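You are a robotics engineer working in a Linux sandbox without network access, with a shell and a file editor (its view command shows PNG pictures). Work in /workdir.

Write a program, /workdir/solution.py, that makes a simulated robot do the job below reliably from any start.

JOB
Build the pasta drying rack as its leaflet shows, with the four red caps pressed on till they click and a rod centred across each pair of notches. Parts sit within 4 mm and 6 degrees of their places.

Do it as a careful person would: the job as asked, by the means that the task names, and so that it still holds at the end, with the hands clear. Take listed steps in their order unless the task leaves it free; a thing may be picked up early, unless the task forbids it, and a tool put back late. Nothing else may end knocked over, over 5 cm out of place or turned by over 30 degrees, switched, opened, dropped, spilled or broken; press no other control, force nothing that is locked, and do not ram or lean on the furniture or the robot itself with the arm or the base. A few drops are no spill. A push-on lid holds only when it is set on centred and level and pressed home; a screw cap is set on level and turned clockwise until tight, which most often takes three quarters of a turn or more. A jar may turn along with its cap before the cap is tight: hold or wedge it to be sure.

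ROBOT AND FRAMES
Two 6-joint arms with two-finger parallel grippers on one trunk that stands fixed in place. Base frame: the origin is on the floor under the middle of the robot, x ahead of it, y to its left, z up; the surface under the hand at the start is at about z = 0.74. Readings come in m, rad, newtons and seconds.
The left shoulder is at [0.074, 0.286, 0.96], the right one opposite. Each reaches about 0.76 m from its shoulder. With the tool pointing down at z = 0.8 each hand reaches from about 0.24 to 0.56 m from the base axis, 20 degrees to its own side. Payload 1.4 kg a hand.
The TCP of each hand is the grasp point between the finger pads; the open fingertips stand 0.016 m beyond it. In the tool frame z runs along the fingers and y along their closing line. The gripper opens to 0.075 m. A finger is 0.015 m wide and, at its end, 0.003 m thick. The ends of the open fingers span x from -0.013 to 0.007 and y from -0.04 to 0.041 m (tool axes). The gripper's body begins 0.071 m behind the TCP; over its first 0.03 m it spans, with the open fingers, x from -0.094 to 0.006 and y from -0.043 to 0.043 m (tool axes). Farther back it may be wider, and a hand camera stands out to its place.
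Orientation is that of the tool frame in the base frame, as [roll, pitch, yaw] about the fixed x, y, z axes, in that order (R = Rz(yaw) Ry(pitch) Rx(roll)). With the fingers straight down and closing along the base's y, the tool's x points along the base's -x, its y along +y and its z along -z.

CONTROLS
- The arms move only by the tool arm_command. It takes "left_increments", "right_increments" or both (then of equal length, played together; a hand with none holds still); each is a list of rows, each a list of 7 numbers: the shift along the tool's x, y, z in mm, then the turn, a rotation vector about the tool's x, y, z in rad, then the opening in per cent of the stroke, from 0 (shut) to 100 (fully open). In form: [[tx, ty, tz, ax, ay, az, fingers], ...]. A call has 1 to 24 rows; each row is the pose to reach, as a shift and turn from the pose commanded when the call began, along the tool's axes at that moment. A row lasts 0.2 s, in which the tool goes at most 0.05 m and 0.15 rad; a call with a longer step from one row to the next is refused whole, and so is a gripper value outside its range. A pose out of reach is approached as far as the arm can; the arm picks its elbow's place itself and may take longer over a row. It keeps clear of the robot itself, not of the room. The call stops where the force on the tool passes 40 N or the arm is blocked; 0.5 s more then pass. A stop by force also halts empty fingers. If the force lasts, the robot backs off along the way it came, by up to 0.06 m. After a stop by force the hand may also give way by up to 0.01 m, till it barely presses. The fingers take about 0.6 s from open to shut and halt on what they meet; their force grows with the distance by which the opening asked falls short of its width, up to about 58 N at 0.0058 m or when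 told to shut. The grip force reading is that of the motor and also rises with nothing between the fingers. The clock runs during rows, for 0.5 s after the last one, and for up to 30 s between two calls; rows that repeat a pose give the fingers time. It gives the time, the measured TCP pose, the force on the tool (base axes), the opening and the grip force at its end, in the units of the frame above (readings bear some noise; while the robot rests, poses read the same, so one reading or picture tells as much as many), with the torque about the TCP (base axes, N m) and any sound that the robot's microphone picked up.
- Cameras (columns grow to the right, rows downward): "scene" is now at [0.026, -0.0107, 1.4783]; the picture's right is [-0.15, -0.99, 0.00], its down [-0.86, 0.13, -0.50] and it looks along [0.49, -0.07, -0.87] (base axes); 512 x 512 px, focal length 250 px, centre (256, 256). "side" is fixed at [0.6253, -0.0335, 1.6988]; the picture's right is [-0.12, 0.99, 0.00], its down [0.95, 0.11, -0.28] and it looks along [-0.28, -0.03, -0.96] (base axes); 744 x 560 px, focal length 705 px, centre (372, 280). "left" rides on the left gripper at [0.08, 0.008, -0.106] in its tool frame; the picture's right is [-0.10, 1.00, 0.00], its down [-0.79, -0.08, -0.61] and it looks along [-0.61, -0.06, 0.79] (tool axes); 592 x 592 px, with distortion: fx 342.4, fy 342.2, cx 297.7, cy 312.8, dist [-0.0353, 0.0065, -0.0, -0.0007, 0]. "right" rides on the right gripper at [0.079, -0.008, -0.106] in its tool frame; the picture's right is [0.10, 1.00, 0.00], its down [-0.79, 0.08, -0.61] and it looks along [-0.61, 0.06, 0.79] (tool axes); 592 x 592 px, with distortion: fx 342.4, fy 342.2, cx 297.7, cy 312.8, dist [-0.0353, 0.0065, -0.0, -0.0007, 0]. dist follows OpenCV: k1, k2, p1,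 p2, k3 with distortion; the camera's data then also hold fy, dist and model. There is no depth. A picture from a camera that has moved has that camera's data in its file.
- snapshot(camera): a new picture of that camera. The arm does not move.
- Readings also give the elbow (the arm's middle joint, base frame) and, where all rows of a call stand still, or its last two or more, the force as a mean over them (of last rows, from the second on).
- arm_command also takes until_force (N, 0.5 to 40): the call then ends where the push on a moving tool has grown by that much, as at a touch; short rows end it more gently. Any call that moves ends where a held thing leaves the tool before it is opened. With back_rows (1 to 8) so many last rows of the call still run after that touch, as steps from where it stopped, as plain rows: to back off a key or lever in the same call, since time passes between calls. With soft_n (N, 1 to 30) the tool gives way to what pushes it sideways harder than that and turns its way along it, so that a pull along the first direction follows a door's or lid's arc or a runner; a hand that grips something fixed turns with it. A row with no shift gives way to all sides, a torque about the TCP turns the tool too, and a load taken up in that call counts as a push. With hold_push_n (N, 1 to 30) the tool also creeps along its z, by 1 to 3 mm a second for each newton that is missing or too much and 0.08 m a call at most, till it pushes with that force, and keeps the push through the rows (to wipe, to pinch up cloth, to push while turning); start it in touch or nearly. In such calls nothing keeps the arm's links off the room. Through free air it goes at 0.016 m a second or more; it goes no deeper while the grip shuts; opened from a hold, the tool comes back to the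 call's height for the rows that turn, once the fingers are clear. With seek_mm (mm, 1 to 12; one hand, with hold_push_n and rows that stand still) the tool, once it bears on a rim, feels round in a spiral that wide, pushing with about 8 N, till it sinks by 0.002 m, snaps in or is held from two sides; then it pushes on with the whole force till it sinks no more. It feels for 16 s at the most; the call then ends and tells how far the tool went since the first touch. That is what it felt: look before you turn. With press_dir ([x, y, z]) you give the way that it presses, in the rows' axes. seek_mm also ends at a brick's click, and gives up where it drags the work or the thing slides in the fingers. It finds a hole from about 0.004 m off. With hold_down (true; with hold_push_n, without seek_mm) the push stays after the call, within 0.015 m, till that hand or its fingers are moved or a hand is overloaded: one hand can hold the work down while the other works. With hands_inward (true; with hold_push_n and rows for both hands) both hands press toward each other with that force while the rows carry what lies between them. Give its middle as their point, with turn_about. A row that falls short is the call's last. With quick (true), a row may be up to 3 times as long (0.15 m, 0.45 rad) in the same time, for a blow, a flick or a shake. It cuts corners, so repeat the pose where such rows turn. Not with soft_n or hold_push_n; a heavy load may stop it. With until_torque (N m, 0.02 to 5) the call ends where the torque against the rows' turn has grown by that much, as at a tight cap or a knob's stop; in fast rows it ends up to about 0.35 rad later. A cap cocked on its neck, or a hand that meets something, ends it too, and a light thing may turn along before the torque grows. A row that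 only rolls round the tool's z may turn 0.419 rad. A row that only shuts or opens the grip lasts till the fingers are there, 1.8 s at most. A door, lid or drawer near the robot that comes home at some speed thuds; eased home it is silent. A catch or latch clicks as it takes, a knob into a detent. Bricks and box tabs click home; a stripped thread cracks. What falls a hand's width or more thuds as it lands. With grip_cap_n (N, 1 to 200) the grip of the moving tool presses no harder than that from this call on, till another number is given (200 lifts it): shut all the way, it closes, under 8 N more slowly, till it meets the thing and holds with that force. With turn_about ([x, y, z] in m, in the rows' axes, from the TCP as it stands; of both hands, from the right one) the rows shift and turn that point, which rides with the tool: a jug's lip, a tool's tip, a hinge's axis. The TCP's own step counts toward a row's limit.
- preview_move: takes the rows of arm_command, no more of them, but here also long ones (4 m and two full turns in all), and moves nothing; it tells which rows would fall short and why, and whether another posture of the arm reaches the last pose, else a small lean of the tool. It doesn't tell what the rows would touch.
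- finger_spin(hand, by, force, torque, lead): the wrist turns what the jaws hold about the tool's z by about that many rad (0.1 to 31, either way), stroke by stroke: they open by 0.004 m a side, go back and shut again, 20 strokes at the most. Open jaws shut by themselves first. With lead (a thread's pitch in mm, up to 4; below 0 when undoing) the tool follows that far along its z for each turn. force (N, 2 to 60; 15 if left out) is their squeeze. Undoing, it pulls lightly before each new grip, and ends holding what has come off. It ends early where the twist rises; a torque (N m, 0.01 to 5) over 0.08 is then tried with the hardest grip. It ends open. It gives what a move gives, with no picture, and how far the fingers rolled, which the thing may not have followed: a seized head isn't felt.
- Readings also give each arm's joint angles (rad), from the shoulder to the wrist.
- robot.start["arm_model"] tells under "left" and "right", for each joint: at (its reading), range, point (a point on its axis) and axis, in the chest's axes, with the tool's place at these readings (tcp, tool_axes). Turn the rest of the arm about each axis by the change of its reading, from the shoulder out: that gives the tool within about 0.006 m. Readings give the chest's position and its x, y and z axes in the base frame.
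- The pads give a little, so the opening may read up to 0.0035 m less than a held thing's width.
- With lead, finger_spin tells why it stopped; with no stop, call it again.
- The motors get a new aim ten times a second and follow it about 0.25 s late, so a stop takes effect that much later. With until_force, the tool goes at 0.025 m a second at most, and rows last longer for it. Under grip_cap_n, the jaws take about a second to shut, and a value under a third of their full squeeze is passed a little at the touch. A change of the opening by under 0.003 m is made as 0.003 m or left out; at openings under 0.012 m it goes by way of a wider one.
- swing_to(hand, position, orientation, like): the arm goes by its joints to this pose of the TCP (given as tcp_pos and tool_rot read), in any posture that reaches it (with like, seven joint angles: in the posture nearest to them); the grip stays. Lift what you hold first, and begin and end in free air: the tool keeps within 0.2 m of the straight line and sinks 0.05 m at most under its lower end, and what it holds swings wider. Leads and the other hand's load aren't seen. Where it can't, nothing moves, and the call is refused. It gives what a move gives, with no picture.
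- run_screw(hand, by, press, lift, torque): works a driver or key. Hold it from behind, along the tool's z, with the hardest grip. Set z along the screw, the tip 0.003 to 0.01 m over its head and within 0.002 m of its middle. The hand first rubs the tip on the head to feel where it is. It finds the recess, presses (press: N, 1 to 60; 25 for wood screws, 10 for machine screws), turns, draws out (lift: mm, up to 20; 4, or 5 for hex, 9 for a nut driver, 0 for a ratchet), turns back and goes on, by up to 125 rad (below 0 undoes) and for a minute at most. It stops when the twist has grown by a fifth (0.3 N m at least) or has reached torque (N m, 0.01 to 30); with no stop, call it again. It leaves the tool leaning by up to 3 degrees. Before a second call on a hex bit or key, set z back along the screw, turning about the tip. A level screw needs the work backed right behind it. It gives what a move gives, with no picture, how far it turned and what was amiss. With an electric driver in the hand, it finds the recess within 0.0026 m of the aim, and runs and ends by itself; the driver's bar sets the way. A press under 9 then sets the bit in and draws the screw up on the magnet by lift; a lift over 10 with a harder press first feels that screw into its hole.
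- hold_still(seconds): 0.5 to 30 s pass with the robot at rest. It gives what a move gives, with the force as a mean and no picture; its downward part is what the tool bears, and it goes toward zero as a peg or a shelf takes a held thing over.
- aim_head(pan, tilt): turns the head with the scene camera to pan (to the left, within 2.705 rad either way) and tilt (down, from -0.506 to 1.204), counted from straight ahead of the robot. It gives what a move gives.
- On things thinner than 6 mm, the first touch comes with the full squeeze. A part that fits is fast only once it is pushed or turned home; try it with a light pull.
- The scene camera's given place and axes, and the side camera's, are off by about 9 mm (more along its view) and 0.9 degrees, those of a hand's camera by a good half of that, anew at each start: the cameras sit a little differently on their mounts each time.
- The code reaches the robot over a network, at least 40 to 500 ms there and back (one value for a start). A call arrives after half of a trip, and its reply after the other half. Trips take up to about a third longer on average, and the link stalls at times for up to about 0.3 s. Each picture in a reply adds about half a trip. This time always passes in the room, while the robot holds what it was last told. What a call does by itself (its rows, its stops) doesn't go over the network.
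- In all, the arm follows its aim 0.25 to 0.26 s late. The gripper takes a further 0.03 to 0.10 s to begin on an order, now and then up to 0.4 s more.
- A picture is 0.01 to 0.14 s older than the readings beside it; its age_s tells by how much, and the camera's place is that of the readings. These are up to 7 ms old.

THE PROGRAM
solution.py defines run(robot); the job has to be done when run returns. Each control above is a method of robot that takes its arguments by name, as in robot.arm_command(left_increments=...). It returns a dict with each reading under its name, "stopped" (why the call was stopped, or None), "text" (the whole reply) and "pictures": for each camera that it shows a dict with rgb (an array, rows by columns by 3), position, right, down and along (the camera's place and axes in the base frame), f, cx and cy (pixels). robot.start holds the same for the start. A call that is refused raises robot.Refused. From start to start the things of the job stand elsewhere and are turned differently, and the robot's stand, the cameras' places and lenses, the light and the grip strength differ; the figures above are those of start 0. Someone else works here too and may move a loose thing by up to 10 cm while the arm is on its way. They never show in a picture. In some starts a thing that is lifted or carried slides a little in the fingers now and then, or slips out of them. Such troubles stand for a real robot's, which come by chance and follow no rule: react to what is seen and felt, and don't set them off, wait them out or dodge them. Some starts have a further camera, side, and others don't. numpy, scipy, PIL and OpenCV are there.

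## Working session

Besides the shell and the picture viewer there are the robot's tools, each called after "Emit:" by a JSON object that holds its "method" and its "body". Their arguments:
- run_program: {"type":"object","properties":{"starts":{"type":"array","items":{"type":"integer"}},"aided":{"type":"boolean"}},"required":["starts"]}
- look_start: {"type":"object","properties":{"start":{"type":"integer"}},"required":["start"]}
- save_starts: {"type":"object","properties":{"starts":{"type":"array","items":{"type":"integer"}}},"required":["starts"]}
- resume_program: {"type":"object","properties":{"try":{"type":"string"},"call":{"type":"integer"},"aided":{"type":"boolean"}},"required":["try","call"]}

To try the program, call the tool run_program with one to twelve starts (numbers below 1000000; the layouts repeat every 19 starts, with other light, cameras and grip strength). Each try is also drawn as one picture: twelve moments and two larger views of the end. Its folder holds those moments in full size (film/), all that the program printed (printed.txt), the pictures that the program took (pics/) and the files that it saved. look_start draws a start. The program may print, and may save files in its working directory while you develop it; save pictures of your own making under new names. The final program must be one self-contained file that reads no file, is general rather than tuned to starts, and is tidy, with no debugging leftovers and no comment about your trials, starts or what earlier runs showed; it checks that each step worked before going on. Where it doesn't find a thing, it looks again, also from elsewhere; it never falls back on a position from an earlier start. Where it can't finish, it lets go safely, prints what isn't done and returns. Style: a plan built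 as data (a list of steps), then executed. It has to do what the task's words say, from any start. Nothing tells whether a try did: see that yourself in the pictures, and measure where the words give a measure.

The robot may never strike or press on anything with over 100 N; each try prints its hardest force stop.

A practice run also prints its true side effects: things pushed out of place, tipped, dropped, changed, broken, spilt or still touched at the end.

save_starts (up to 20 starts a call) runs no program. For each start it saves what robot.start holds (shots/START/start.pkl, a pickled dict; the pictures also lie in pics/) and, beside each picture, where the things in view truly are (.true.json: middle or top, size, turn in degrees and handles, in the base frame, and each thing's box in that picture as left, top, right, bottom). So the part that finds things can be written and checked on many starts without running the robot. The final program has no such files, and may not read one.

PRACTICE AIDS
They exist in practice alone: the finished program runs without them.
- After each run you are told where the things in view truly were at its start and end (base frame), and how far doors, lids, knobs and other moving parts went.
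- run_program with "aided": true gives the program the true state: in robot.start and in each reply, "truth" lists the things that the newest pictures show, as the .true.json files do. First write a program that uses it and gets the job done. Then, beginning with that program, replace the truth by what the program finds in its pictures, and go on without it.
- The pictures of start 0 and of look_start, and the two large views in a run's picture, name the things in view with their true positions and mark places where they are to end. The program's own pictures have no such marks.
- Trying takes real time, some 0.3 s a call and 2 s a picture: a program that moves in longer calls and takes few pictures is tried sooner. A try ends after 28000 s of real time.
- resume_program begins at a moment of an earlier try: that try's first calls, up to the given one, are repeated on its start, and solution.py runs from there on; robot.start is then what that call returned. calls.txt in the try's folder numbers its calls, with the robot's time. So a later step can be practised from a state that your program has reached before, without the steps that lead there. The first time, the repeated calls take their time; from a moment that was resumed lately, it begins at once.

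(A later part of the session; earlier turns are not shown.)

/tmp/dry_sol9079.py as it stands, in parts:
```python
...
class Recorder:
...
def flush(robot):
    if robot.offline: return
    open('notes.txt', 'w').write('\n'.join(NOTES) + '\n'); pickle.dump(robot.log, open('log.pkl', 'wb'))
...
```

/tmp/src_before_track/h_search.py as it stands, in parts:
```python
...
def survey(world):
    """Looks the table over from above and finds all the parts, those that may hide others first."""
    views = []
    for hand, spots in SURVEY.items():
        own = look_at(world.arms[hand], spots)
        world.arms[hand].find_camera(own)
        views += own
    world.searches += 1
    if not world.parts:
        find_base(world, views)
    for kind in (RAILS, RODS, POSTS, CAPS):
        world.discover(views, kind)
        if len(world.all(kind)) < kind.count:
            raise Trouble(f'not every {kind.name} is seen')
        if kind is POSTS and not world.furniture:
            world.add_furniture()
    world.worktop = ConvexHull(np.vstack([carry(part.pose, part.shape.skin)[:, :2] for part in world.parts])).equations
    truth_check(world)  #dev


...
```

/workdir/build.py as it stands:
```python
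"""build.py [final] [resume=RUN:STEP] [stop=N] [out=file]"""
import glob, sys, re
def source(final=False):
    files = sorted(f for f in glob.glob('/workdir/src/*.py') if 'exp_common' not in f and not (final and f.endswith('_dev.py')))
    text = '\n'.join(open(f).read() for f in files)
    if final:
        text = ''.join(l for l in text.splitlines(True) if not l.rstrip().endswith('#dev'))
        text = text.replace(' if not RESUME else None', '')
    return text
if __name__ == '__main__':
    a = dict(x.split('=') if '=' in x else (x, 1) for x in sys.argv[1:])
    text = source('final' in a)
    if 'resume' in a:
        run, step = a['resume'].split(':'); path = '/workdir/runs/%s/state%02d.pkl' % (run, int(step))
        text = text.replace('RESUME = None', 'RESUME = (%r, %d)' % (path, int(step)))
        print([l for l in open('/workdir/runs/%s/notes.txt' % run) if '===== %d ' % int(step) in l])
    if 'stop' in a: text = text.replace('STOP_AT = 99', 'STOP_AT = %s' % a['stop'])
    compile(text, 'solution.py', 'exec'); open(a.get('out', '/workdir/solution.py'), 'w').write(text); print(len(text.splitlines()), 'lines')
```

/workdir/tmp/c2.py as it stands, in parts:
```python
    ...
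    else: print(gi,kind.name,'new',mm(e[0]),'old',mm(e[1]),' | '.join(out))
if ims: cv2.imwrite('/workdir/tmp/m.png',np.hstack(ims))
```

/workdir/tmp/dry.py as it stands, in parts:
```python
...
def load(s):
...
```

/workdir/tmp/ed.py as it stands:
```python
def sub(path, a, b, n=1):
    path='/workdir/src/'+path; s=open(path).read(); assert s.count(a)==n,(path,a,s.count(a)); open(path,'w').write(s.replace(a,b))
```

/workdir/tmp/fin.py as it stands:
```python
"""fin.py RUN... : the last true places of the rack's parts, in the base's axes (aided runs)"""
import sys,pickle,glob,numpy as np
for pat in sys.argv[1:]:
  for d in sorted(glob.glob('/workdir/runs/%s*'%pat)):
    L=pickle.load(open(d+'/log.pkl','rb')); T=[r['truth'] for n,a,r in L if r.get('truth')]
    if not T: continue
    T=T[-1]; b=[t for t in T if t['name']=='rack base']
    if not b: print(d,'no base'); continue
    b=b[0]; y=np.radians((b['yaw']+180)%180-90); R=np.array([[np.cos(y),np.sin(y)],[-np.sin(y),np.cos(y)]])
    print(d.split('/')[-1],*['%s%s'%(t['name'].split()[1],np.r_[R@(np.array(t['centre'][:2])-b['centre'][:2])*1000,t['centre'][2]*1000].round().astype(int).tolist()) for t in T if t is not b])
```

Emit:
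{"method": "run_program", "body": {"starts": [38,39,40,41,44,46,47,48,50,51,55,56], "aided": true}}

```text
start 38: the program ran to its end; ended at 950 s after 642 calls; force stops 0; side effects: none; picture: runs/029_start38/film.png
truly, at the start (base frame, m): rack base middle [0.454, -0.064, 0.754], turned -90.0 degrees; rack post middle [0.373, -0.328, 0.848], turned -80.0 degrees; rack post middle [0.424, -0.318, 0.848], turned -80.0 degrees; rack post middle [0.475, -0.309, 0.848], turned -80.0 degrees; rack post middle [0.526, -0.299, 0.848], turned -80.0 degrees; notched rail middle [0.352, -0.084, 0.751], turned -91.0 degrees; notched rail middle [0.258, -0.04, 0.751], turned -77.0 degrees; drying rod middle [0.418, 0.234, 0.758], turned -95.0 degrees; drying rod middle [0.416, 0.207, 0.758], turned -95.0 degrees; drying rod middle [0.413, 0.18, 0.758], turned -95.0 degrees; drying rod middle [0.411, 0.153, 0.758], turned -95.0 degrees; drying rod middle [0.409, 0.126, 0.758], turned -95.0 degrees; drying rod middle [0.406, 0.099, 0.758], turned -95.0 degrees; post cap middle [0.233, -0.236, 0.75], turned 161.0 degrees; post cap middle [0.282, -0.227, 0.75], turned 61.0 degrees; post cap middle [0.249, -0.303, 0.75], turned 89.0 degrees
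truly, at the end (base frame, m): rack base middle [0.454, -0.064, 0.754], turned -90.0 degrees; rack post middle [0.505, 0.047, 0.849], turned -30.0 degrees; rack post middle [0.506, -0.173, 0.849], turned -70.0 degrees; rack post middle [0.401, 0.046, 0.849], turned -39.0 degrees; rack post middle [0.403, -0.174, 0.849], turned -60.0 degrees; notched rail middle [0.506, -0.064, 0.929], turned -90.0 degrees; notched rail middle [0.402, -0.064, 0.929], turned -90.0 degrees; drying rod middle [0.453, -0.081, 0.935], turned -90.0 degrees; drying rod middle [0.452, -0.047, 0.935], turned -90.0 degrees; drying rod middle [0.452, -0.015, 0.935], turned -90.0 degrees; drying rod middle [0.453, -0.114, 0.935], turned -90.0 degrees; drying rod middle [0.454, -0.146, 0.935], turned -90.0 degrees; drying rod middle [0.453, 0.019, 0.935], turned -90.0 degrees; post cap middle [0.401, 0.046, 0.951], turned -148.0 degrees; post cap middle [0.505, 0.047, 0.951], turned 100.0 degrees; post cap middle [0.506, -0.173, 0.951], turned 29.0 degrees
fit the rod 4: the rod does not sit right

start 39: the program ran to its end; ended at 973 s after 614 calls; force stops 0; side effects: none; picture: runs/029_start39/film.png
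truly, at the start (base frame, m): rack base middle [0.503, -0.074, 0.754], turned -93.0 degrees; rack post middle [0.398, -0.263, 0.848], turned -98.0 degrees; rack post middle [0.449, -0.27, 0.848], turned -98.0 degrees; rack post middle [0.501, -0.277, 0.848], turned -98.0 degrees; rack post middle [0.552, -0.285, 0.848], turned -98.0 degrees; notched rail middle [0.364, -0.095, 0.751], turned -87.0 degrees; notched rail middle [0.3, -0.078, 0.751], turned -93.0 degrees; drying rod middle [0.339, 0.228, 0.758], turned -84.0 degrees; drying rod middle [0.342, 0.201, 0.758], turned -84.0 degrees; drying rod middle [0.345, 0.175, 0.758], turned -84.0 degrees; drying rod middle [0.347, 0.148, 0.758], turned -84.0 degrees; drying rod middle [0.35, 0.121, 0.758], turned -84.0 degrees; drying rod middle [0.353, 0.094, 0.758], turned -84.0 degrees; post cap middle [0.655, -0.306, 0.75], turned 180.0 degrees; post cap middle [0.277, -0.255, 0.75], turned -63.0 degrees; post cap middle [0.308, -0.31, 0.75], turned -79.0 degrees
truly, at the end (base frame, m): rack base middle [0.503, -0.074, 0.754], turned -93.0 degrees; rack post middle [0.56, 0.034, 0.849], turned -70.0 degrees; rack post middle [0.549, -0.186, 0.849], turned -91.0 degrees; rack post middle [0.456, 0.039, 0.849], turned -71.0 degrees; rack post middle [0.446, -0.181, 0.849], turned -81.0 degrees; notched rail middle [0.555, -0.076, 0.929], turned -93.0 degrees; notched rail middle [0.451, -0.072, 0.929], turned -93.0 degrees; drying rod middle [0.508, 0.009, 0.935], turned -92.0 degrees; drying rod middle [0.507, -0.024, 0.935], turned -93.0 degrees; drying rod middle [0.504, -0.057, 0.935], turned -92.0 degrees; drying rod middle [0.502, -0.09, 0.935], turned -92.0 degrees; drying rod middle [0.501, -0.123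, 0.935], turned -92.0 degrees; drying rod middle [0.499, -0.157, 0.935], turned -92.0 degrees; post cap middle [0.446, -0.181, 0.951], turned -163.0 degrees; post cap middle [0.56, 0.034, 0.951], turned -26.0 degrees; post cap middle [0.456, 0.039, 0.951], turned 18.0 degrees

start 40: the program ran to its end; ended at 1305 s after 830 calls; force stops 0; side effects: none; picture: runs/029_start40/film.png
truly, at the start (base frame, m): rack base middle [0.466, -0.072, 0.754], turned -90.0 degrees; rack post middle [0.437, -0.259, 0.848], turned -84.0 degrees; rack post middle [0.488, -0.254, 0.848], turned -84.0 degrees; rack post middle [0.54, -0.248, 0.848], turned -84.0 degrees; rack post middle [0.592, -0.243, 0.848], turned -84.0 degrees; notched rail middle [0.352, -0.069, 0.751], turned -94.0 degrees; notched rail middle [0.268, 0.017, 0.751], turned 74.0 degrees; drying rod middle [0.464, 0.227, 0.758], turned -92.0 degrees; drying rod middle [0.463, 0.2, 0.758], turned -92.0 degrees; drying rod middle [0.463, 0.173, 0.758], turned -92.0 degrees; drying rod middle [0.462, 0.146, 0.758], turned -92.0 degrees; drying rod middle [0.461, 0.119, 0.758], turned -92.0 degrees; drying rod middle [0.46, 0.092, 0.758], turned -92.0 degrees; post cap middle [0.266, -0.285, 0.75], turned 94.0 degrees; post cap middle [0.632, -0.187, 0.75], turned 74.0 degrees; post cap middle [0.376, -0.292, 0.75], turned 168.0 degrees
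truly, at the end (base frame, m): rack base middle [0.466, -0.072, 0.754], turned -90.0 degrees; rack post middle [0.518, 0.038, 0.849], turned -56.0 degrees; rack post middle [0.517, -0.182, 0.849], turned -86.0 degrees; rack post middle [0.414, 0.039, 0.849], turned -46.0 degrees; rack post middle [0.413, -0.181, 0.849], turned -76.0 degrees; notched rail middle [0.518, -0.072, 0.929], turned -90.0 degrees; notched rail middle [0.413, -0.071, 0.929], turned 90.0 degrees; drying rod middle [0.464, 0.011, 0.935], turned -90.0 degrees; drying rod middle [0.465, -0.022, 0.935], turned -90.0 degrees; drying rod middle [0.465, -0.088, 0.935], turned -91.0 degrees; drying rod middle [0.465, -0.056, 0.935], turned -90.0 degrees; drying rod middle [0.465, -0.154, 0.935], turned -90.0 degrees; drying rod middle [0.465, -0.121, 0.935], turned -90.0 degrees; post cap middle [0.414, 0.039, 0.951], turned 61.0 degrees; post cap middle [0.413, -0.181, 0.951], turned 35.0 degrees; post cap middle [0.517, -0.182, 0.951], turned -175.0 degrees
fit the rod 2: the right arm was stopped: stopped in row 6 (right hand): the held thing left the tool; the commanded pose is now the measured one
fit the rod 3: the fingers shut to 0.0000 m on the rod
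fit the rod 3: something is in the way of the left hand
fit the rod 3: the rod is not where it was
fit the rod 3: the rod is not where it was
fit the rod 4: the rod is not where it was
fit the rod 6: the rod is not where it was

start 41: the program ran to its end; ended at 1477 s after 979 calls; force stops 0; side effects: none; picture: runs/029_start41/film.png
truly, at the start (base frame, m): rack base middle [0.474, -0.029, 0.754], turned -101.0 degrees; rack post middle [0.402, -0.215, 0.848], turned -92.0 degrees; rack post middle [0.453, -0.217, 0.848], turned -92.0 degrees; rack post middle [0.505, -0.219, 0.848], turned -92.0 degrees; rack post middle [0.557, -0.221, 0.848], turned -92.0 degrees; notched rail middle [0.337, -0.03, 0.751], turned -91.0 degrees; notched rail middle [0.272, -0.068, 0.751], turned -86.0 degrees; drying rod middle [0.485, 0.284, 0.758], turned -89.0 degrees; drying rod middle [0.485, 0.257, 0.758], turned -89.0 degrees; drying rod middle [0.485, 0.23, 0.758], turned -89.0 degrees; drying rod middle [0.485, 0.203, 0.758], turned -89.0 degrees; drying rod middle [0.486, 0.176, 0.758], turned -89.0 degrees; drying rod middle [0.486, 0.149, 0.758], turned -89.0 degrees; post cap middle [0.323, -0.218, 0.75], turned -2.0 degrees; post cap middle [0.405, -0.304, 0.75], turned 142.0 degrees; post cap middle [0.603, -0.131, 0.75], turned 162.0 degrees
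truly, at the end (base frame, m): rack base middle [0.475, -0.029, 0.754], turned -101.0 degrees; rack post middle [0.546, 0.069, 0.849], turned -65.0 degrees; rack post middle [0.505, -0.147, 0.849], turned -95.0 degrees; rack post middle [0.444, 0.088, 0.849], turned -44.0 degrees; rack post middle [0.403, -0.127, 0.85], turned -67.0 degrees; notched rail middle [0.424, -0.02, 0.929], turned -101.0 degrees; notched rail middle [0.526, -0.039, 0.929], turned -101.0 degrees; drying rod middle [0.46, -0.111, 0.935], turned -101.0 degrees; drying rod middle [0.466, -0.079, 0.935], turned -101.0 degrees; drying rod middle [0.472, -0.045, 0.935], turned -101.0 degrees; drying rod middle [0.478, -0.013, 0.935], turned -101.0 degrees; drying rod middle [0.483, 0.02, 0.935], turned -101.0 degrees; drying rod middle [0.49, 0.051, 0.935], turned -101.0 degrees; post cap middle [0.444, 0.088, 0.951], turned 56.0 degrees; post cap middle [0.505, -0.147, 0.951], turned 169.0 degrees; post cap middle [0.403, -0.127, 0.951], turned 122.0 degrees
fit the far right post: the post does not go in
fit the far left cap: the cap is not where it was
fit the rod 3: the rod does not sit right

start 44: the program ran to its end; ended at 993 s after 702 calls; force stops 0; side effects: none; picture: runs/029_start44/film.png
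truly, at the start (base frame, m): rack base middle [0.469, -0.091, 0.754], turned -91.0 degrees; rack post middle [0.393, -0.269, 0.848], turned -90.0 degrees; rack post middle [0.445, -0.269, 0.848], turned -90.0 degrees; rack post middle [0.497, -0.269, 0.848], turned -90.0 degrees; rack post middle [0.549, -0.27, 0.848], turned -90.0 degrees; notched rail middle [0.358, -0.086, 0.751], turned -95.0 degrees; notched rail middle [0.284, -0.082, 0.751], turned -93.0 degrees; drying rod middle [0.43, 0.225, 0.758], turned -102.0 degrees; drying rod middle [0.424, 0.199, 0.758], turned -102.0 degrees; drying rod middle [0.418, 0.172, 0.758], turned -102.0 degrees; drying rod middle [0.413, 0.146, 0.758], turned -102.0 degrees; drying rod middle [0.407, 0.12, 0.758], turned -102.0 degrees; drying rod middle [0.401, 0.093, 0.758], turned -102.0 degrees; post cap middle [0.4, -0.335, 0.75], turned -117.0 degrees; post cap middle [0.597, -0.351, 0.75], turned 26.0 degrees; post cap middle [0.608, -0.309, 0.75], turned 174.0 degrees
truly, at the end (base frame, m): rack base middle [0.47, -0.091, 0.754], turned -91.0 degrees; rack post middle [0.523, 0.018, 0.849], turned -61.0 degrees; rack post middle [0.52, -0.202, 0.849], turned -102.0 degrees; rack post middle [0.419, 0.019, 0.849], turned -52.0 degrees; rack post middle [0.417, -0.2, 0.849], turned -80.0 degrees; notched rail middle [0.522, -0.092, 0.929], turned -91.0 degrees; notched rail middle [0.418, -0.091, 0.929], turned -91.0 degrees; drying rod middle [0.469, -0.076, 0.935], turned -90.0 degrees; drying rod middle [0.469, -0.009, 0.935], turned -91.0 degrees; drying rod middle [0.47, -0.041, 0.935], turned -91.0 degrees; drying rod middle [0.471, -0.141, 0.935], turned -90.0 degrees; drying rod middle [0.469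, -0.174, 0.935], turned -90.0 degrees; drying rod middle [0.468, -0.109, 0.935], turned -90.0 degrees; post cap middle [0.52, -0.202, 0.951], turned -97.0 degrees; post cap middle [0.419, 0.019, 0.951], turned 76.0 degrees; post cap middle [0.417, -0.2, 0.951], turned -156.0 degrees

start 46: the program ran to its end; ended at 1445 s after 991 calls; force stops 0; side effects: none; picture: runs/029_start46/film.png
truly, at the start (base frame, m): rack base middle [0.507, -0.14, 0.754], turned -87.0 degrees; rack post middle [0.432, -0.315, 0.848], turned -90.0 degrees; rack post middle [0.484, -0.315, 0.848], turned -90.0 degrees; rack post middle [0.536, -0.315, 0.848], turned -90.0 degrees; rack post middle [0.588, -0.315, 0.848], turned -90.0 degrees; notched rail middle [0.405, -0.13, 0.751], turned -90.0 degrees; notched rail middle [0.332, -0.081, 0.751], turned -101.0 degrees; drying rod middle [0.489, 0.176, 0.758], turned -79.0 degrees; drying rod middle [0.495, 0.15, 0.758], turned -79.0 degrees; drying rod middle [0.5, 0.123, 0.758], turned -79.0 degrees; drying rod middle [0.505, 0.097, 0.758], turned -79.0 degrees; drying rod middle [0.51, 0.07, 0.758], turned -79.0 degrees; drying rod middle [0.516, 0.044, 0.758], turned -79.0 degrees; post cap middle [0.332, -0.33, 0.75], turned 142.0 degrees; post cap middle [0.379, -0.302, 0.75], turned 4.0 degrees; post cap middle [0.589, -0.382, 0.75], turned 50.0 degrees
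truly, at the end (base frame, m): rack base middle [0.507, -0.14, 0.754], turned -87.0 degrees; rack post middle [0.553, -0.027, 0.849], turned -54.0 degrees; rack post middle [0.565, -0.247, 0.849], turned -98.0 degrees; rack post middle [0.449, -0.033, 0.849], turned -54.0 degrees; rack post middle [0.461, -0.253, 0.849], turned -86.0 degrees; notched rail middle [0.56, -0.137, 0.929], turned -87.0 degrees; notched rail middle [0.456, -0.142, 0.929], turned -87.0 degrees; drying rod middle [0.489, 0.176, 0.758], turned -79.0 degrees; drying rod middle [0.495, 0.15, 0.758], turned -79.0 degrees; drying rod middle [0.5, 0.123, 0.758], turned -79.0 degrees; drying rod middle [0.571, -0.186, 0.935], turned -90.0 degrees; drying rod middle [0.498, -0.223, 0.935], turned -87.0 degrees; drying rod middle [0.517, 0.044, 0.758], turned -79.0 degrees; post cap middle [0.449, -0.033, 0.951], turned 150.0 degrees; post cap middle [0.565, -0.247, 0.951], turned -3.0 degrees; post cap middle [0.553, -0.027, 0.951], turned 76.0 degrees
fit the near left cap: the cap is not where it was
fit the rod 2: the rod is not seen in its seat
fit the rod 2: the rod does not go in
fit the rod 2: the rod does not go in
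fit the rod 2: the rod does not go in
fit the rod 2: the rod does not go in
Not done: fit the rod 2; fit the rod 3; fit the rod 4; fit the rod 5; fit the rod 6; check the rack; take the hands away

start 47: the program ran to its end; ended at 990 s after 647 calls; force stops 0; side effects: none; picture: runs/029_start47/film.png
truly, at the start (base frame, m): rack base middle [0.455, -0.028, 0.754], turned -91.0 degrees; rack post middle [0.4, -0.2, 0.848], turned -91.0 degrees; rack post middle [0.452, -0.201, 0.848], turned -91.0 degrees; rack post middle [0.504, -0.202, 0.848], turned -91.0 degrees; rack post middle [0.556, -0.203, 0.848], turned -91.0 degrees; notched rail middle [0.346, -0.032, 0.751], turned -95.0 degrees; notched rail middle [0.277, -0.026, 0.751], turned -87.0 degrees; drying rod middle [0.526, 0.276, 0.758], turned -102.0 degrees; drying rod middle [0.521, 0.25, 0.758], turned -102.0 degrees; drying rod middle [0.515, 0.224, 0.758], turned -102.0 degrees; drying rod middle [0.51, 0.197, 0.758], turned -102.0 degrees; drying rod middle [0.504, 0.171, 0.758], turned -102.0 degrees; drying rod middle [0.498, 0.144, 0.758], turned -102.0 degrees; post cap middle [0.381, -0.26, 0.75], turned 171.0 degrees; post cap middle [0.597, -0.269, 0.75], turned -101.0 degrees; post cap middle [0.458, -0.273, 0.75], turned 148.0 degrees
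truly, at the end (base frame, m): rack base middle [0.455, -0.028, 0.754], turned -91.0 degrees; rack post middle [0.509, 0.081, 0.849], turned -73.0 degrees; rack post middle [0.505, -0.139, 0.849], turned -103.0 degrees; rack post middle [0.405, 0.083, 0.849], turned -52.0 degrees; rack post middle [0.401, -0.137, 0.849], turned -72.0 degrees; notched rail middle [0.508, -0.028, 0.929], turned -91.0 degrees; notched rail middle [0.403, -0.028, 0.929], turned -91.0 degrees; drying rod middle [0.456, 0.021, 0.935], turned -90.0 degrees; drying rod middle [0.455, -0.011, 0.935], turned -90.0 degrees; drying rod middle [0.453, -0.078, 0.935], turned -90.0 degrees; drying rod middle [0.455, -0.111, 0.935], turned -91.0 degrees; drying rod middle [0.454, -0.045, 0.935], turned -90.0 degrees; drying rod middle [0.457, 0.054, 0.935], turned -90.0 degrees; post cap middle [0.505, -0.139, 0.951], turned -180.0 degrees; post cap middle [0.405, 0.082, 0.951], turned -61.0 degrees; post cap middle [0.509, 0.081, 0.951], turned 177.0 degrees

start 48: the program ran to its end; ended at 1136 s after 727 calls; force stops 0; side effects: none; picture: runs/029_start48/film.png
truly, at the start (base frame, m): rack base middle [0.429, -0.016, 0.754], turned -89.0 degrees; rack post middle [0.377, -0.243, 0.848], turned -80.0 degrees; rack post middle [0.428, -0.234, 0.848], turned -80.0 degrees; rack post middle [0.479, -0.225, 0.848], turned -80.0 degrees; rack post middle [0.531, -0.217, 0.848], turned -80.0 degrees; notched rail middle [0.298, -0.023, 0.751], turned -87.0 degrees; notched rail middle [0.225, -0.023, 0.751], turned -82.0 degrees; drying rod middle [0.409, 0.282, 0.758], turned -94.0 degrees; drying rod middle [0.407, 0.255, 0.758], turned -94.0 degrees; drying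 rod middle [0.405, 0.228, 0.758], turned -94.0 degrees; drying rod middle [0.402, 0.201, 0.758], turned -94.0 degrees; drying rod middle [0.4, 0.174, 0.758], turned -94.0 degrees; drying rod middle [0.398, 0.147, 0.758], turned -94.0 degrees; post cap middle [0.185, -0.222, 0.75], turned 160.0 degrees; post cap middle [0.323, -0.237, 0.75], turned -3.0 degrees; post cap middle [0.555, 0.048, 0.75], turned 77.0 degrees
truly, at the end (base frame, m): rack base middle [0.429, -0.016, 0.754], turned -89.0 degrees; rack post middle [0.48, 0.095, 0.849], turned -50.0 degrees; rack post middle [0.482, -0.126, 0.849], turned -70.0 degrees; rack post middle [0.376, 0.093, 0.849], turned -41.0 degrees; rack post middle [0.378, -0.127, 0.849], turned -60.0 degrees; notched rail middle [0.48, -0.016, 0.929], turned -90.0 degrees; notched rail middle [0.377, -0.017, 0.929], turned -89.0 degrees; drying rod middle [0.429, -0.098, 0.935], turned -89.0 degrees; drying rod middle [0.428, -0.066, 0.935], turned -89.0 degrees; drying rod middle [0.429, -0.033, 0.935], turned -89.0 degrees; drying rod middle [0.429, 0.001, 0.935], turned -89.0 degrees; drying rod middle [0.429, 0.034, 0.935], turned -89.0 degrees; drying rod middle [0.428, 0.067, 0.935], turned -89.0 degrees; post cap middle [0.378, -0.126, 0.951], turned -130.0 degrees; post cap middle [0.482, -0.126, 0.951], turned -1.0 degrees; post cap middle [0.376, 0.093, 0.951], turned 137.0 degrees

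start 50: the program ran to its end; ended at 1177 s after 763 calls; force stops 0; side effects: none; picture: runs/029_start50/film.png
truly, at the start (base frame, m): rack base middle [0.432, -0.034, 0.754], turned -89.0 degrees; rack post middle [0.37, -0.227, 0.848], turned -85.0 degrees; rack post middle [0.422, -0.223, 0.848], turned -85.0 degrees; rack post middle [0.474, -0.219, 0.848], turned -85.0 degrees; rack post middle [0.526, -0.215, 0.848], turned -85.0 degrees; notched rail middle [0.318, -0.025, 0.751], turned -85.0 degrees; notched rail middle [0.221, -0.008, 0.751], turned -80.0 degrees; drying rod middle [0.345, 0.291, 0.758], turned -94.0 degrees; drying rod middle [0.343, 0.264, 0.758], turned -94.0 degrees; drying rod middle [0.341, 0.237, 0.758], turned -94.0 degrees; drying rod middle [0.339, 0.21, 0.758], turned -94.0 degrees; drying rod middle [0.337, 0.183, 0.758], turned -94.0 degrees; drying rod middle [0.335, 0.156, 0.758], turned -94.0 degrees; post cap middle [0.205, -0.207, 0.75], turned 5.0 degrees; post cap middle [0.545, -0.051, 0.75], turned -143.0 degrees; post cap middle [0.305, -0.288, 0.75], turned 130.0 degrees
truly, at the end (base frame, m): rack base middle [0.432, -0.034, 0.754], turned -89.0 degrees; rack post middle [0.482, 0.077, 0.849], turned -55.0 degrees; rack post middle [0.486, -0.143, 0.849], turned -85.0 degrees; rack post middle [0.379, 0.075, 0.849], turned -45.0 degrees; rack post middle [0.382, -0.145, 0.849], turned -65.0 degrees; notched rail middle [0.483, -0.033, 0.929], turned -89.0 degrees; notched rail middle [0.38, -0.035, 0.929], turned -89.0 degrees; drying rod middle [0.432, -0.084, 0.935], turned -89.0 degrees; drying rod middle [0.433, -0.05, 0.935], turned -89.0 degrees; drying rod middle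 [0.432, -0.018, 0.935], turned -89.0 degrees; drying rod middle [0.43, 0.015, 0.935], turned -89.0 degrees; drying rod middle [0.433, -0.117, 0.935], turned -89.0 degrees; drying rod middle [0.43, 0.048, 0.935], turned -89.0 degrees; post cap middle [0.382, -0.145, 0.951], turned -43.0 degrees; post cap middle [0.482, 0.077, 0.951], turned -42.0 degrees; post cap middle [0.486, -0.143, 0.951], turned 101.0 degrees

start 51: the program did not end by itself; ended at 58 s after 36 calls; force stops 0; side effects: none; picture: runs/029_start51/film.png
truly, at the start (base frame, m): rack base middle [0.491, -0.08, 0.754], turned -93.0 degrees; rack post middle [0.381, -0.273, 0.848], turned -88.0 degrees; rack post middle [0.433, -0.271, 0.848], turned -88.0 degrees; rack post middle [0.485, -0.269, 0.848], turned -88.0 degrees; rack post middle [0.537, -0.267, 0.848], turned -88.0 degrees; notched rail middle [0.369, -0.048, 0.751], turned -84.0 degrees; notched rail middle [0.256, -0.11, 0.751], turned -76.0 degrees; drying rod middle [0.473, 0.241, 0.758], turned -88.0 degrees; drying rod middle [0.474, 0.214, 0.758], turned -88.0 degrees; drying rod middle [0.475, 0.187, 0.758], turned -88.0 degrees; drying rod middle [0.476, 0.16, 0.758], turned -88.0 degrees; drying rod middle [0.477, 0.133, 0.758], turned -88.0 degrees; drying rod middle [0.478, 0.106, 0.758], turned -88.0 degrees; post cap middle [0.675, -0.317, 0.75], turned 54.0 degrees; post cap middle [0.532, -0.333, 0.75], turned -170.0 degrees; post cap middle [0.438, -0.35, 0.75], turned 11.0 degrees
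truly, at the end (base frame, m): rack base middle [0.491, -0.08, 0.754], turned -93.0 degrees; rack post middle [0.381, -0.273, 0.848], turned -88.0 degrees; rack post middle [0.433, -0.271, 0.848], turned -88.0 degrees; rack post middle [0.485, -0.269, 0.848], turned -88.0 degrees; rack post middle [0.537, -0.267, 0.848], turned -88.0 degrees; notched rail middle [0.369, -0.048, 0.751], turned -84.0 degrees; notched rail middle [0.256, -0.11, 0.751], turned -76.0 degrees; drying rod middle [0.473, 0.241, 0.758], turned -88.0 degrees; drying rod middle [0.474, 0.214, 0.758], turned -88.0 degrees; drying rod middle [0.475, 0.187, 0.758], turned -88.0 degrees; drying rod middle [0.476, 0.16, 0.758], turned -88.0 degrees; drying rod middle [0.477, 0.133, 0.758], turned -88.0 degrees; drying rod middle [0.478, 0.106, 0.758], turned -88.0 degrees; post cap middle [0.675, -0.317, 0.75], turned 54.0 degrees; post cap middle [0.532, -0.333, 0.75], turned -170.0 degrees; post cap middle [0.438, -0.35, 0.75], turned 11.0 degrees

start 55: the program ran to its end; ended at 1093 s after 661 calls; force stops 0; side effects: none; picture: runs/029_start55/film.png
truly, at the start (base frame, m): rack base middle [0.489, -0.068, 0.754], turned -88.0 degrees; rack post middle [0.371, -0.262, 0.848], turned -90.0 degrees; rack post middle [0.423, -0.261, 0.848], turned -90.0 degrees; rack post middle [0.475, -0.261, 0.848], turned -90.0 degrees; rack post middle [0.527, -0.261, 0.848], turned -90.0 degrees; notched rail middle [0.355, -0.051, 0.751], turned -85.0 degrees; notched rail middle [0.285, -0.024, 0.751], turned -86.0 degrees; drying rod middle [0.445, 0.242, 0.758], turned -91.0 degrees; drying rod middle [0.444, 0.215, 0.758], turned -91.0 degrees; drying rod middle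 [0.444, 0.188, 0.758], turned -91.0 degrees; drying rod middle [0.443, 0.161, 0.758], turned -91.0 degrees; drying rod middle [0.442, 0.134, 0.758], turned -91.0 degrees; drying rod middle [0.442, 0.107, 0.758], turned -91.0 degrees; post cap middle [0.389, -0.346, 0.75], turned 66.0 degrees; post cap middle [0.626, -0.215, 0.75], turned -39.0 degrees; post cap middle [0.664, -0.297, 0.75], turned 6.0 degrees
truly, at the end (base frame, m): rack base middle [0.49, -0.068, 0.754], turned -88.0 degrees; rack post middle [0.538, 0.044, 0.849], turned -77.0 degrees; rack post middle [0.545, -0.176, 0.849], turned -70.0 degrees; rack post middle [0.434, 0.04, 0.849], turned -55.0 degrees; rack post middle [0.442, -0.179, 0.849], turned -77.0 degrees; notched rail middle [0.542, -0.067, 0.929], turned -88.0 degrees; notched rail middle [0.438, -0.069, 0.929], turned -88.0 degrees; drying rod middle [0.487, -0.019, 0.935], turned -89.0 degrees; drying rod middle [0.485, 0.014, 0.935], turned -89.0 degrees; drying rod middle [0.489, -0.052, 0.935], turned -89.0 degrees; drying rod middle [0.489, -0.084, 0.935], turned -89.0 degrees; drying rod middle [0.492, -0.15, 0.935], turned -89.0 degrees; drying rod middle [0.49, -0.117, 0.935], turned -89.0 degrees; post cap middle [0.545, -0.176, 0.951], turned 88.0 degrees; post cap middle [0.434, 0.04, 0.951], turned -35.0 degrees; post cap middle [0.442, -0.179, 0.951], turned 19.0 degrees
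fit the near rail: the rail is not where it was

start 56: the program ran to its end; ended at 1242 s after 778 calls; force stops 0; side effects: none; picture: runs/029_start56/film.png
truly, at the start (base frame, m): rack base middle [0.506, -0.077, 0.754], turned -90.0 degrees; rack post middle [0.367, -0.255, 0.848], turned -93.0 degrees; rack post middle [0.419, -0.257, 0.848], turned -93.0 degrees; rack post middle [0.471, -0.26, 0.848], turned -93.0 degrees; rack post middle [0.523, -0.262, 0.848], turned -93.0 degrees; notched rail middle [0.367, -0.081, 0.751], turned -87.0 degrees; notched rail middle [0.279, -0.084, 0.751], turned -86.0 degrees; drying rod middle [0.516, 0.228, 0.758], turned -100.0 degrees; drying rod middle [0.511, 0.201, 0.758], turned -100.0 degrees; drying rod middle [0.507, 0.174, 0.758], turned -100.0 degrees; drying rod middle [0.502, 0.148, 0.758], turned -100.0 degrees; drying rod middle [0.497, 0.121, 0.758], turned -100.0 degrees; drying rod middle [0.493, 0.095, 0.758], turned -100.0 degrees; post cap middle [0.237, -0.313, 0.75], turned 158.0 degrees; post cap middle [0.32, -0.341, 0.75], turned 125.0 degrees; post cap middle [0.602, -0.119, 0.75], turned 89.0 degrees
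truly, at the end (base frame, m): rack base middle [0.506, -0.077, 0.754], turned -90.0 degrees; rack post middle [0.558, 0.033, 0.849], turned -73.0 degrees; rack post middle [0.557, -0.188, 0.849], turned -93.0 degrees; rack post middle [0.454, 0.033, 0.85], turned -63.0 degrees; rack post middle [0.453, -0.187, 0.849], turned -82.0 degrees; notched rail middle [0.558, -0.078, 0.929], turned -91.0 degrees; notched rail middle [0.454, -0.077, 0.929], turned -91.0 degrees; drying rod middle [0.506, -0.06, 0.935], turned -90.0 degrees; drying rod middle [0.505, -0.094, 0.935], turned -90.0 degrees; drying rod middle [0.505, -0.027, 0.935], turned -91.0 degrees; drying rod middle [0.503, -0.127, 0.935], turned -91.0 degrees; drying rod middle [0.504, -0.16, 0.935], turned -90.0 degrees; drying rod middle [0.506, 0.005, 0.935], turned -91.0 degrees; post cap middle [0.453, -0.187, 0.951], turned -104.0 degrees; post cap middle [0.454, 0.033, 0.951], turned 124.0 degrees; post cap middle [0.557, -0.188, 0.951], turned 110.0 degrees
fit the rod 4: the rod does not sit right
```

```bash
cd /workdir; python3 tmp/s.py 029 | cut -c1-900; python3 tmp/fin.py 029; cat runs/029_start51/printed.txt | tail -20; ls runs/029_start51; tail -5 runs/029_start51/calls.txt; cat runs/029_start51/notes.txt
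```

```text
029_start38 last 20 t ('949.9', '213.9') pecks {} X {19: 1} 8[198]lay 14[470]slid[-3, -1, 2, -1, -22, -1] 
    16[543] TROUBLE fit the rod 4 the rod does not sit right
029_start39 last 20 t ('972.9', '202') pecks {} X {18: 2} 8[237]lay
029_start40 last 20 t ('1305', '276.5') pecks {3: 3} X {12: 3, 13: 2, 18: 1} 1[36]lay 8[256]lay 
    14[514] TROUBLE fit the rod 2 the right arm was stopped: stopped in row 6 (right hand): the held thing left the tool; the commanded pose is now the measured one 
    15[585] TROUBLE fit the rod 3 the fingers shut to 0.0000 m on the rod 
    15[610] TROUBLE fit the rod 3 something is in the way of the left hand 
    15[619] TROUBLE fit the rod 3 the rod is not where it was 
    15[642] TROUBLE fit the rod 3 the rod is not where it was 
    16[703] TROUBLE fit the rod 4 the rod is not where it was 
    18[783] TROUBLE fit the rod 6 the rod is not where it was
029_start41 last 20 t ('1477', '360.7') pecks {4: 10, 5: 2, 6: 2, 12: 4, 14: 2} X {9: 1, 12: 3, 18: 1, 19: 2} 1[36]lay 2[70]lay 2[93]lay 
    4[275] TROUBLE fit the far right post the post does not go in 
    9[526] TROUBLE fit the far left cap the cap is not where it was 
    15[847] TROUBLE fit the rod 3 the rod does not sit right
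029_start44 last 20 t ('992.5', '241.3') pecks {4: 2} X {13: 1, 16: 1, 19: 1} 1[36]lay 8[264]lay
029_start46 last 14 t ('1445', '558.1') pecks {5: 2, 6: 2, 14: 33} X {13: 1, 14: 124} 9[327]blocked 
    11[384] TROUBLE fit the near left cap the cap is not where it was 12[452]slid[0, 0, -2, -2, 62, 1] 
    14[550] TROUBLE fit the rod 2 the rod is not seen in its seat 
    14[672] TROUBLE fit the rod 2 the rod does not go in 
    14[775] TROUBLE fit the rod 2 the rod does not go in 
    14[878] TROUBLE fit the rod 2 the rod does not go in 
    14[971] TROUBLE fit the rod 2 the rod does not go in 14[980]load False
029_start47 last 20 t ('990.1', '197.3') pecks {4: 2} X {4: 2, 13: 1, 15: 1, 16: 2, 17: 1, 19: 1} 8[251]lay 9[359]blocked
029_start48 last 20 t ('1136', '288.5') pecks {15: 2} X {15: 1, 18: 1} 2[36]lay 2[63]lay 12[426]lay
029_start50 last 20 t ('1177', '282.9') pecks {18: 2} X {15: 1} 1[36]lay 1[70]lay 2[103]lay 2[128]lay 2[156]lay
029_start51 last None t ('2', '0.4296') pecks {} X {} 
029_start55 last 20 t ('1092', '209.1') pecks {6: 2} X {19: 3} 8[243]lay 
    8[247] TROUBLE fit the near rail the rail is not where it was 8[257]lay 9[358]blocked
029_start56 last 20 t ('1242', '285.1') pecks {3: 3, 6: 2, 16: 2} X {16: 1, 19: 2} 1[36]lay 8[297]lay 12[513]slid[-1, 0, 1, 0, 75, 0] 14[580]slid[-3, 0, 2, -3, -5, -2] 
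    16[677] TROUBLE fit the rod 4 the rod does not sit right
029_start38 post[51, 111, 849] post[52, -109, 849] post[-53, 110, 849] post[-51, -110, 849] rail[52, 0, 929] rail[-52, 0, 929] rod[-1, -17, 935] rod[-2, 17, 935] rod[-2, 49, 935] rod[-1, -50, 935] rod[0, -82, 935] rod[-1, 83, 935] cap[-53, 110, 951] cap[51, 111, 951] cap[52, -109, 951]
029_start39 post[51, 111, 849] post[52, -109, 849] post[-53, 110, 849] post[-51, -110, 849] rail[52, 1, 929] rail[-52, -1, 929] rod[1, 83, 935] rod[1, 50, 935] rod[0, 17, 935] rod[0, -16, 935] rod[1, -49, 935] rod[0, -83, 935] cap[-51, -110, 951] cap[51, 111, 951] cap[-53, 110, 951]
029_start40 post[52, 110, 849] post[51, -110, 849] post[-52, 111, 849] post[-53, -109, 849] rail[52, 0, 929] rail[-53, 1, 929] rod[-2, 83, 935] rod[-1, 50, 935] rod[-1, -16, 935] rod[-1, 16, 935] rod[-1, -82, 935] rod[-1, -49, 935] cap[-52, 111, 951] cap[-53, -109, 951] cap[51, -110, 951]
029_start41 post[51, 110, 849] post[52, -110, 849] post[-53, 109, 849] post[-52, -110, 850] rail[-52, -1, 929] rail[52, 0, 929] rod[1, -83, 935] rod[1, -51, 935] rod[0, -16, 935] rod[0, 16, 935] rod[-1, 50, 935] rod[-1, 81, 935] cap[-53, 109, 951] cap[52, -110, 951] cap[-52, -110, 951]
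029_start44 post[51, 110, 849] post[52, -110, 849] post[-53, 109, 849] post[-51, -110, 849] rail[52, 0, 929] rail[-52, -1, 929] rod[-1, 15, 935] rod[-2, 82, 935] rod[-1, 50, 935] rod[2, -50, 935] rod[0, -83, 935] rod[-2, -18, 935] cap[52, -110, 951] cap[-53, 109, 951] cap[-51, -110, 951]
029_start46 post[52, 110, 849] post[52, -110, 849] post[-52, 110, 849] post[-52, -110, 849] rail[53, 0, 929] rail[-51, 1, 929] rod[-1, 317, 758] rod[3, 290, 758] rod[7, 263, 758] rod[62, -49, 935] rod[-13, -82, 935] rod[20, 183, 758] cap[-52, 110, 951] cap[52, -110, 951] cap[52, 110, 951]
029_start47 post[52, 110, 849] post[52, -110, 849] post[-52, 110, 849] post[-52, -110, 849] rail[53, 1, 929] rail[-52, -1, 929] rod[0, 49, 935] rod[0, 17, 935] rod[-1, -50, 935] rod[1, -83, 935] rod[-1, -17, 935] rod[1, 82, 935] cap[52, -110, 951] cap[-52, 109, 951] cap[52, 110, 951]
029_start48 post[53, 110, 849] post[51, -111, 849] post[-51, 110, 849] post[-53, -110, 849] rail[51, -1, 929] rail[-52, 0, 929] rod[-1, -82, 935] rod[-2, -50, 935] rod[0, -17, 935] rod[0, 17, 935] rod[1, 50, 935] rod[0, 83, 935] cap[-53, -109, 951] cap[51, -111, 951] cap[-51, 110, 951]
029_start50 post[52, 110, 849] post[52, -110, 849] post[-51, 110, 849] post[-52, -110, 849] rail[51, 0, 929] rail[-52, 0, 929] rod[-1, -50, 935] rod[1, -16, 935] rod[0, 16, 935] rod[-1, 49, 935] rod[0, -83, 935] rod[-1, 82, 935] cap[-52, -110, 951] cap[52, 110, 951] cap[52, -110, 951]
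029_start51 post[-100, -198, 848] post[-48, -194, 848] post[4, -189, 848] post[56, -184, 848] rail[-124, 26, 751] rail[-233, -42, 751] rod[-35, 320, 758] rod[-32, 293, 758] rod[-30, 266, 758] rod[-28, 239, 758] rod[-25, 212, 758] rod[-23, 185, 758] cap[196, -227, 750] cap[54, -251, 750] cap[-39, -272, 750]
029_start55 post[52, 110, 849] post[51, -110, 849] post[-52, 110, 849] post[-52, -109, 849] rail[52, -1, 929] rail[-52, 1, 929] rod[-1, 49, 935] rod[-2, 82, 935] rod[0, 16, 935] rod[-2, -16, 935] rod[-1, -82, 935] rod[-2, -49, 935] cap[51, -110, 951] cap[-52, 110, 951] cap[-52, -109, 951]
029_start56 post[52, 110, 849] post[51, -111, 849] post[-52, 110, 850] post[-53, -110, 849] rail[52, -1, 929] rail[-52, 0, 929] rod[0, 17, 935] rod[-1, -17, 935] rod[-1, 50, 935] rod[-3, -50, 935] rod[-2, -83, 935] rod[0, 82, 935] cap[-53, -110, 951] cap[-52, 110, 951] cap[51, -111, 951]
calls.txt
film
film.png
log.pkl
notes.txt
pics
printed.txt
solution.py
state00.pkl
32 52.0 s snapshot
33 54.6 s arm_command
34 54.8 s snapshot
35 57.5 s arm_command
36 57.7 s snapshot
[2] ===== 0 find the parts clock 2 cpu 0.4296
```

```bash
cd /workdir && ls runs/029_start51/pics | head -50; cat runs/029_start51/printed.txt; python3 - <<'EOF'
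import sys; sys.path.insert(0,'/workdir/tmp')
from ed import sub
sub('h_search.py', "    world.searches += 1\n    if not world.parts:\n", "    world.searches += 1\n    flush(Recorder.current)  #dev\n    if not world.parts:\n")
EOF
python3 build.py stop=1
```

```text
000_left.json
000_left.png
000_right.json
000_right.png
000_scene.json
000_scene.png
000_side.json
000_side.png
006_right.json
006_right.png
009_right.json
009_right.png
011_right.json
011_right.png
014_right.json
014_right.png
016_right.json
016_right.png
019_right.json
019_right.png
021_right.json
021_right.png
024_right.json
024_right.png
026_right.json
026_right.png
030_left.json
030_left.png
033_left.json
033_left.png
035_left.json
035_left.png
038_left.json
038_left.png
040_left.json
040_left.png
043_left.json
043_left.png
045_left.json
045_left.png
2104 lines
```

Emit:
{"method": "run_program", "body": {"starts": [51], "aided": true}}

```text
start 51: the program ran to its end; ended at 59 s after 36 calls; force stops 0; side effects: none; picture: runs/030_start51/film.png
truly, at the start (base frame, m): rack base middle [0.491, -0.08, 0.754], turned -93.0 degrees; rack post middle [0.381, -0.273, 0.848], turned -88.0 degrees; rack post middle [0.433, -0.271, 0.848], turned -88.0 degrees; rack post middle [0.485, -0.269, 0.848], turned -88.0 degrees; rack post middle [0.537, -0.267, 0.848], turned -88.0 degrees; notched rail middle [0.369, -0.048, 0.751], turned -84.0 degrees; notched rail middle [0.256, -0.11, 0.751], turned -76.0 degrees; drying rod middle [0.473, 0.241, 0.758], turned -88.0 degrees; drying rod middle [0.474, 0.214, 0.758], turned -88.0 degrees; drying rod middle [0.475, 0.187, 0.758], turned -88.0 degrees; drying rod middle [0.476, 0.16, 0.758], turned -88.0 degrees; drying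 rod middle [0.477, 0.133, 0.758], turned -88.0 degrees; drying rod middle [0.478, 0.106, 0.758], turned -88.0 degrees; post cap middle [0.675, -0.317, 0.75], turned 54.0 degrees; post cap middle [0.532, -0.333, 0.75], turned -170.0 degrees; post cap middle [0.438, -0.35, 0.75], turned 11.0 degrees
truly, at the end (base frame, m): rack base middle [0.491, -0.08, 0.754], turned -93.0 degrees; rack post middle [0.381, -0.273, 0.848], turned -88.0 degrees; rack post middle [0.433, -0.271, 0.848], turned -88.0 degrees; rack post middle [0.485, -0.269, 0.848], turned -88.0 degrees; rack post middle [0.537, -0.267, 0.848], turned -88.0 degrees; notched rail middle [0.369, -0.048, 0.751], turned -84.0 degrees; notched rail middle [0.256, -0.11, 0.751], turned -76.0 degrees; drying rod middle [0.473, 0.241, 0.758], turned -88.0 degrees; drying rod middle [0.474, 0.214, 0.758], turned -88.0 degrees; drying rod middle [0.475, 0.187, 0.758], turned -88.0 degrees; drying rod middle [0.476, 0.16, 0.758], turned -88.0 degrees; drying rod middle [0.477, 0.133, 0.758], turned -88.0 degrees; drying rod middle [0.478, 0.106, 0.758], turned -88.0 degrees; post cap middle [0.675, -0.317, 0.75], turned 54.0 degrees; post cap middle [0.532, -0.333, 0.75], turned -170.0 degrees; post cap middle [0.438, -0.35, 0.75], turned 11.0 degrees
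```

```bash
cd /workdir && cat runs/030_start51/notes.txt | cut -c1-250; python3 - <<'EOF'
import glob,cv2,numpy as np,json
a=sorted(glob.glob('runs/029_start51/pics/*.png')); b=sorted(glob.glob('runs/030_start51/pics/*.png'))
print(len(a),len(b))
for x,y in zip(a,b):
    print(x[-14:],y[-14:],np.abs(cv2.imread(x).astype(int)-cv2.imread(y)).mean().round(2), np.round(np.array(json.load(open(x[:-3]+'json'))['position'])-json.load(open(y[:-3]+'json'))['position'],4))
EOF
/usr/bin/time -v python3 replay.py 030_start51 0 1 2>&1 | grep -E "Maximum res|Elapsed"; free -m; ulimit -a | head -20; nproc
```

```text
[2] ===== 0 find the parts clock 2 cpu 0.5721
[36] sightings ['r', 'r', 'r', 'r', 'r', 'r', 'l', 'l', 'l', 'l', 'l', 'l']
[36] errors [0.1 0.1 0.1 0.1 0.1 0.1 0.1 0.  0.1 0.1 0.1 0.1]
[36] rail ([364.9, -51.9], 0.91) ([251.3, -112.4], 0.88)
[36] rod ([476.8, 100.3], 0.79) ([475.8, 127.5], 0.77) ([475.3, 154.6], 0.8) ([473.9, 235.8], 0.82) ([474.7, 181.6], 0.82) ([474.4, 208.7], 0.86)
[36] post ([373.6, -278.3], 0.74) ([529.9, -274.6], 0.76) ([425.8, -277.1], 0.71) ([477.8, -275.8], 0.71)
[36] cap ([380.8, 291.0], 0.7) ([361.1, -206.2], 1.0) ([429.6, -356.5], 0.99) ([524.3, -340.4], 1.0)
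[36] cap ([361.0, -206.2], 1.0) ([429.4, -356.5], 0.99) ([524.1, -340.4], 1.0) ([380.8, 291.0], 0.71)
[36] cap ([360.9, -206.2], 1.0) ([429.5, -356.5], 0.99) ([524.1, -340.4], 1.0) ([668.4, -327.0], 1.0)
[36] truth rail[-0.3, -0.5, 0.1] rail[-0.1, -1.1, 0.1] rod[-0.4, 0.2, -0.3] rod[-0.8, 0.4, 0.4] rod[-0.9, 0.5, 0.6] rod[-0.9, 0.6, -0.3] rod[-0.9, 0.5, 0.5] rod[-0.8, 0.5, -0.3] post[0.4, -1.4, 0.3] post[0.6, -0.7, 0.3] post[0.5, -1.1, 0.4] post[0.5,
[36] ===== 1 bring the caps within reach clock 59 cpu 42.17
20 20
s/000_left.png s/000_left.png 0.0 [0. 0. 0.]
/000_right.png /000_right.png 0.0 [0. 0. 0.]
/000_scene.png /000_scene.png 0.0 [0. 0. 0.]
s/000_side.png s/000_side.png 0.0 [0. 0. 0.]
/006_right.png /006_right.png 1.12 [0.001  0.     0.0002]
/009_right.png /009_right.png 3.71 [0.0006 0.0001 0.0004]
/011_right.png /011_right.png 2.01 [-0.0001 -0.0003  0.0003]
/014_right.png /014_right.png 3.56 [0.0004 0.001  0.0002]
/016_right.png /016_right.png 2.69 [0.001  0.0005 0.0003]
/019_right.png /019_right.png 31.69 [ 0.1719 -0.0006 -0.0199]
/021_right.png /021_right.png 32.75 [ 0.0992 -0.0985  0.04  ]
/024_right.png /024_right.png 20.41 [-0.0461  0.1566 -0.0013]
/026_right.png /026_right.png 23.92 [-0.2232 -0.0581 -0.0216]
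s/030_left.png s/030_left.png 2.66 [0.0005 0.0004 0.0006]
s/033_left.png s/033_left.png 1.97 [-0.0002  0.0004 -0.0003]
s/035_left.png s/035_left.png 2.59 [-0.0001  0.0003  0.0001]
s/038_left.png s/038_left.png 2.91 [0.0003 0.0006 0.0006]
s/040_left.png s/040_left.png 2.67 [ 0.0008 -0.0001 -0.0006]
s/043_left.png s/042_left.png 1.46 [-0.0002 -0.0002  0.0008]
s/045_left.png s/045_left.png 2.85 [ 0.0001  0.0003 -0.0003]
               total        used        free      shared  buff/cache   available
Mem:            3984         379        3208          13         634        3605
Swap:              0           0           0
real-time non-blocking time  (microseconds, -R) unlimited
core file size              (blocks, -c) 0
data seg size               (kbytes, -d) unlimited
scheduling priority                 (-e) 0
file size                   (blocks, -f) unlimited
pending signals                     (-i) 15873
max locked memory           (kbytes, -l) 8192
max memory size             (kbytes, -m) unlimited
open files                          (-n) 20000
pipe size                (512 bytes, -p) 8
POSIX message queues         (bytes, -q) 819200
real-time priority                  (-r) 0
stack size                  (kbytes, -s) 8192
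cpu time                   (seconds, -t) unlimited
max user processes                  (-u) 15873
virtual memory              (kbytes, -v) unlimited
file locks                          (-x) unlimited
2
```

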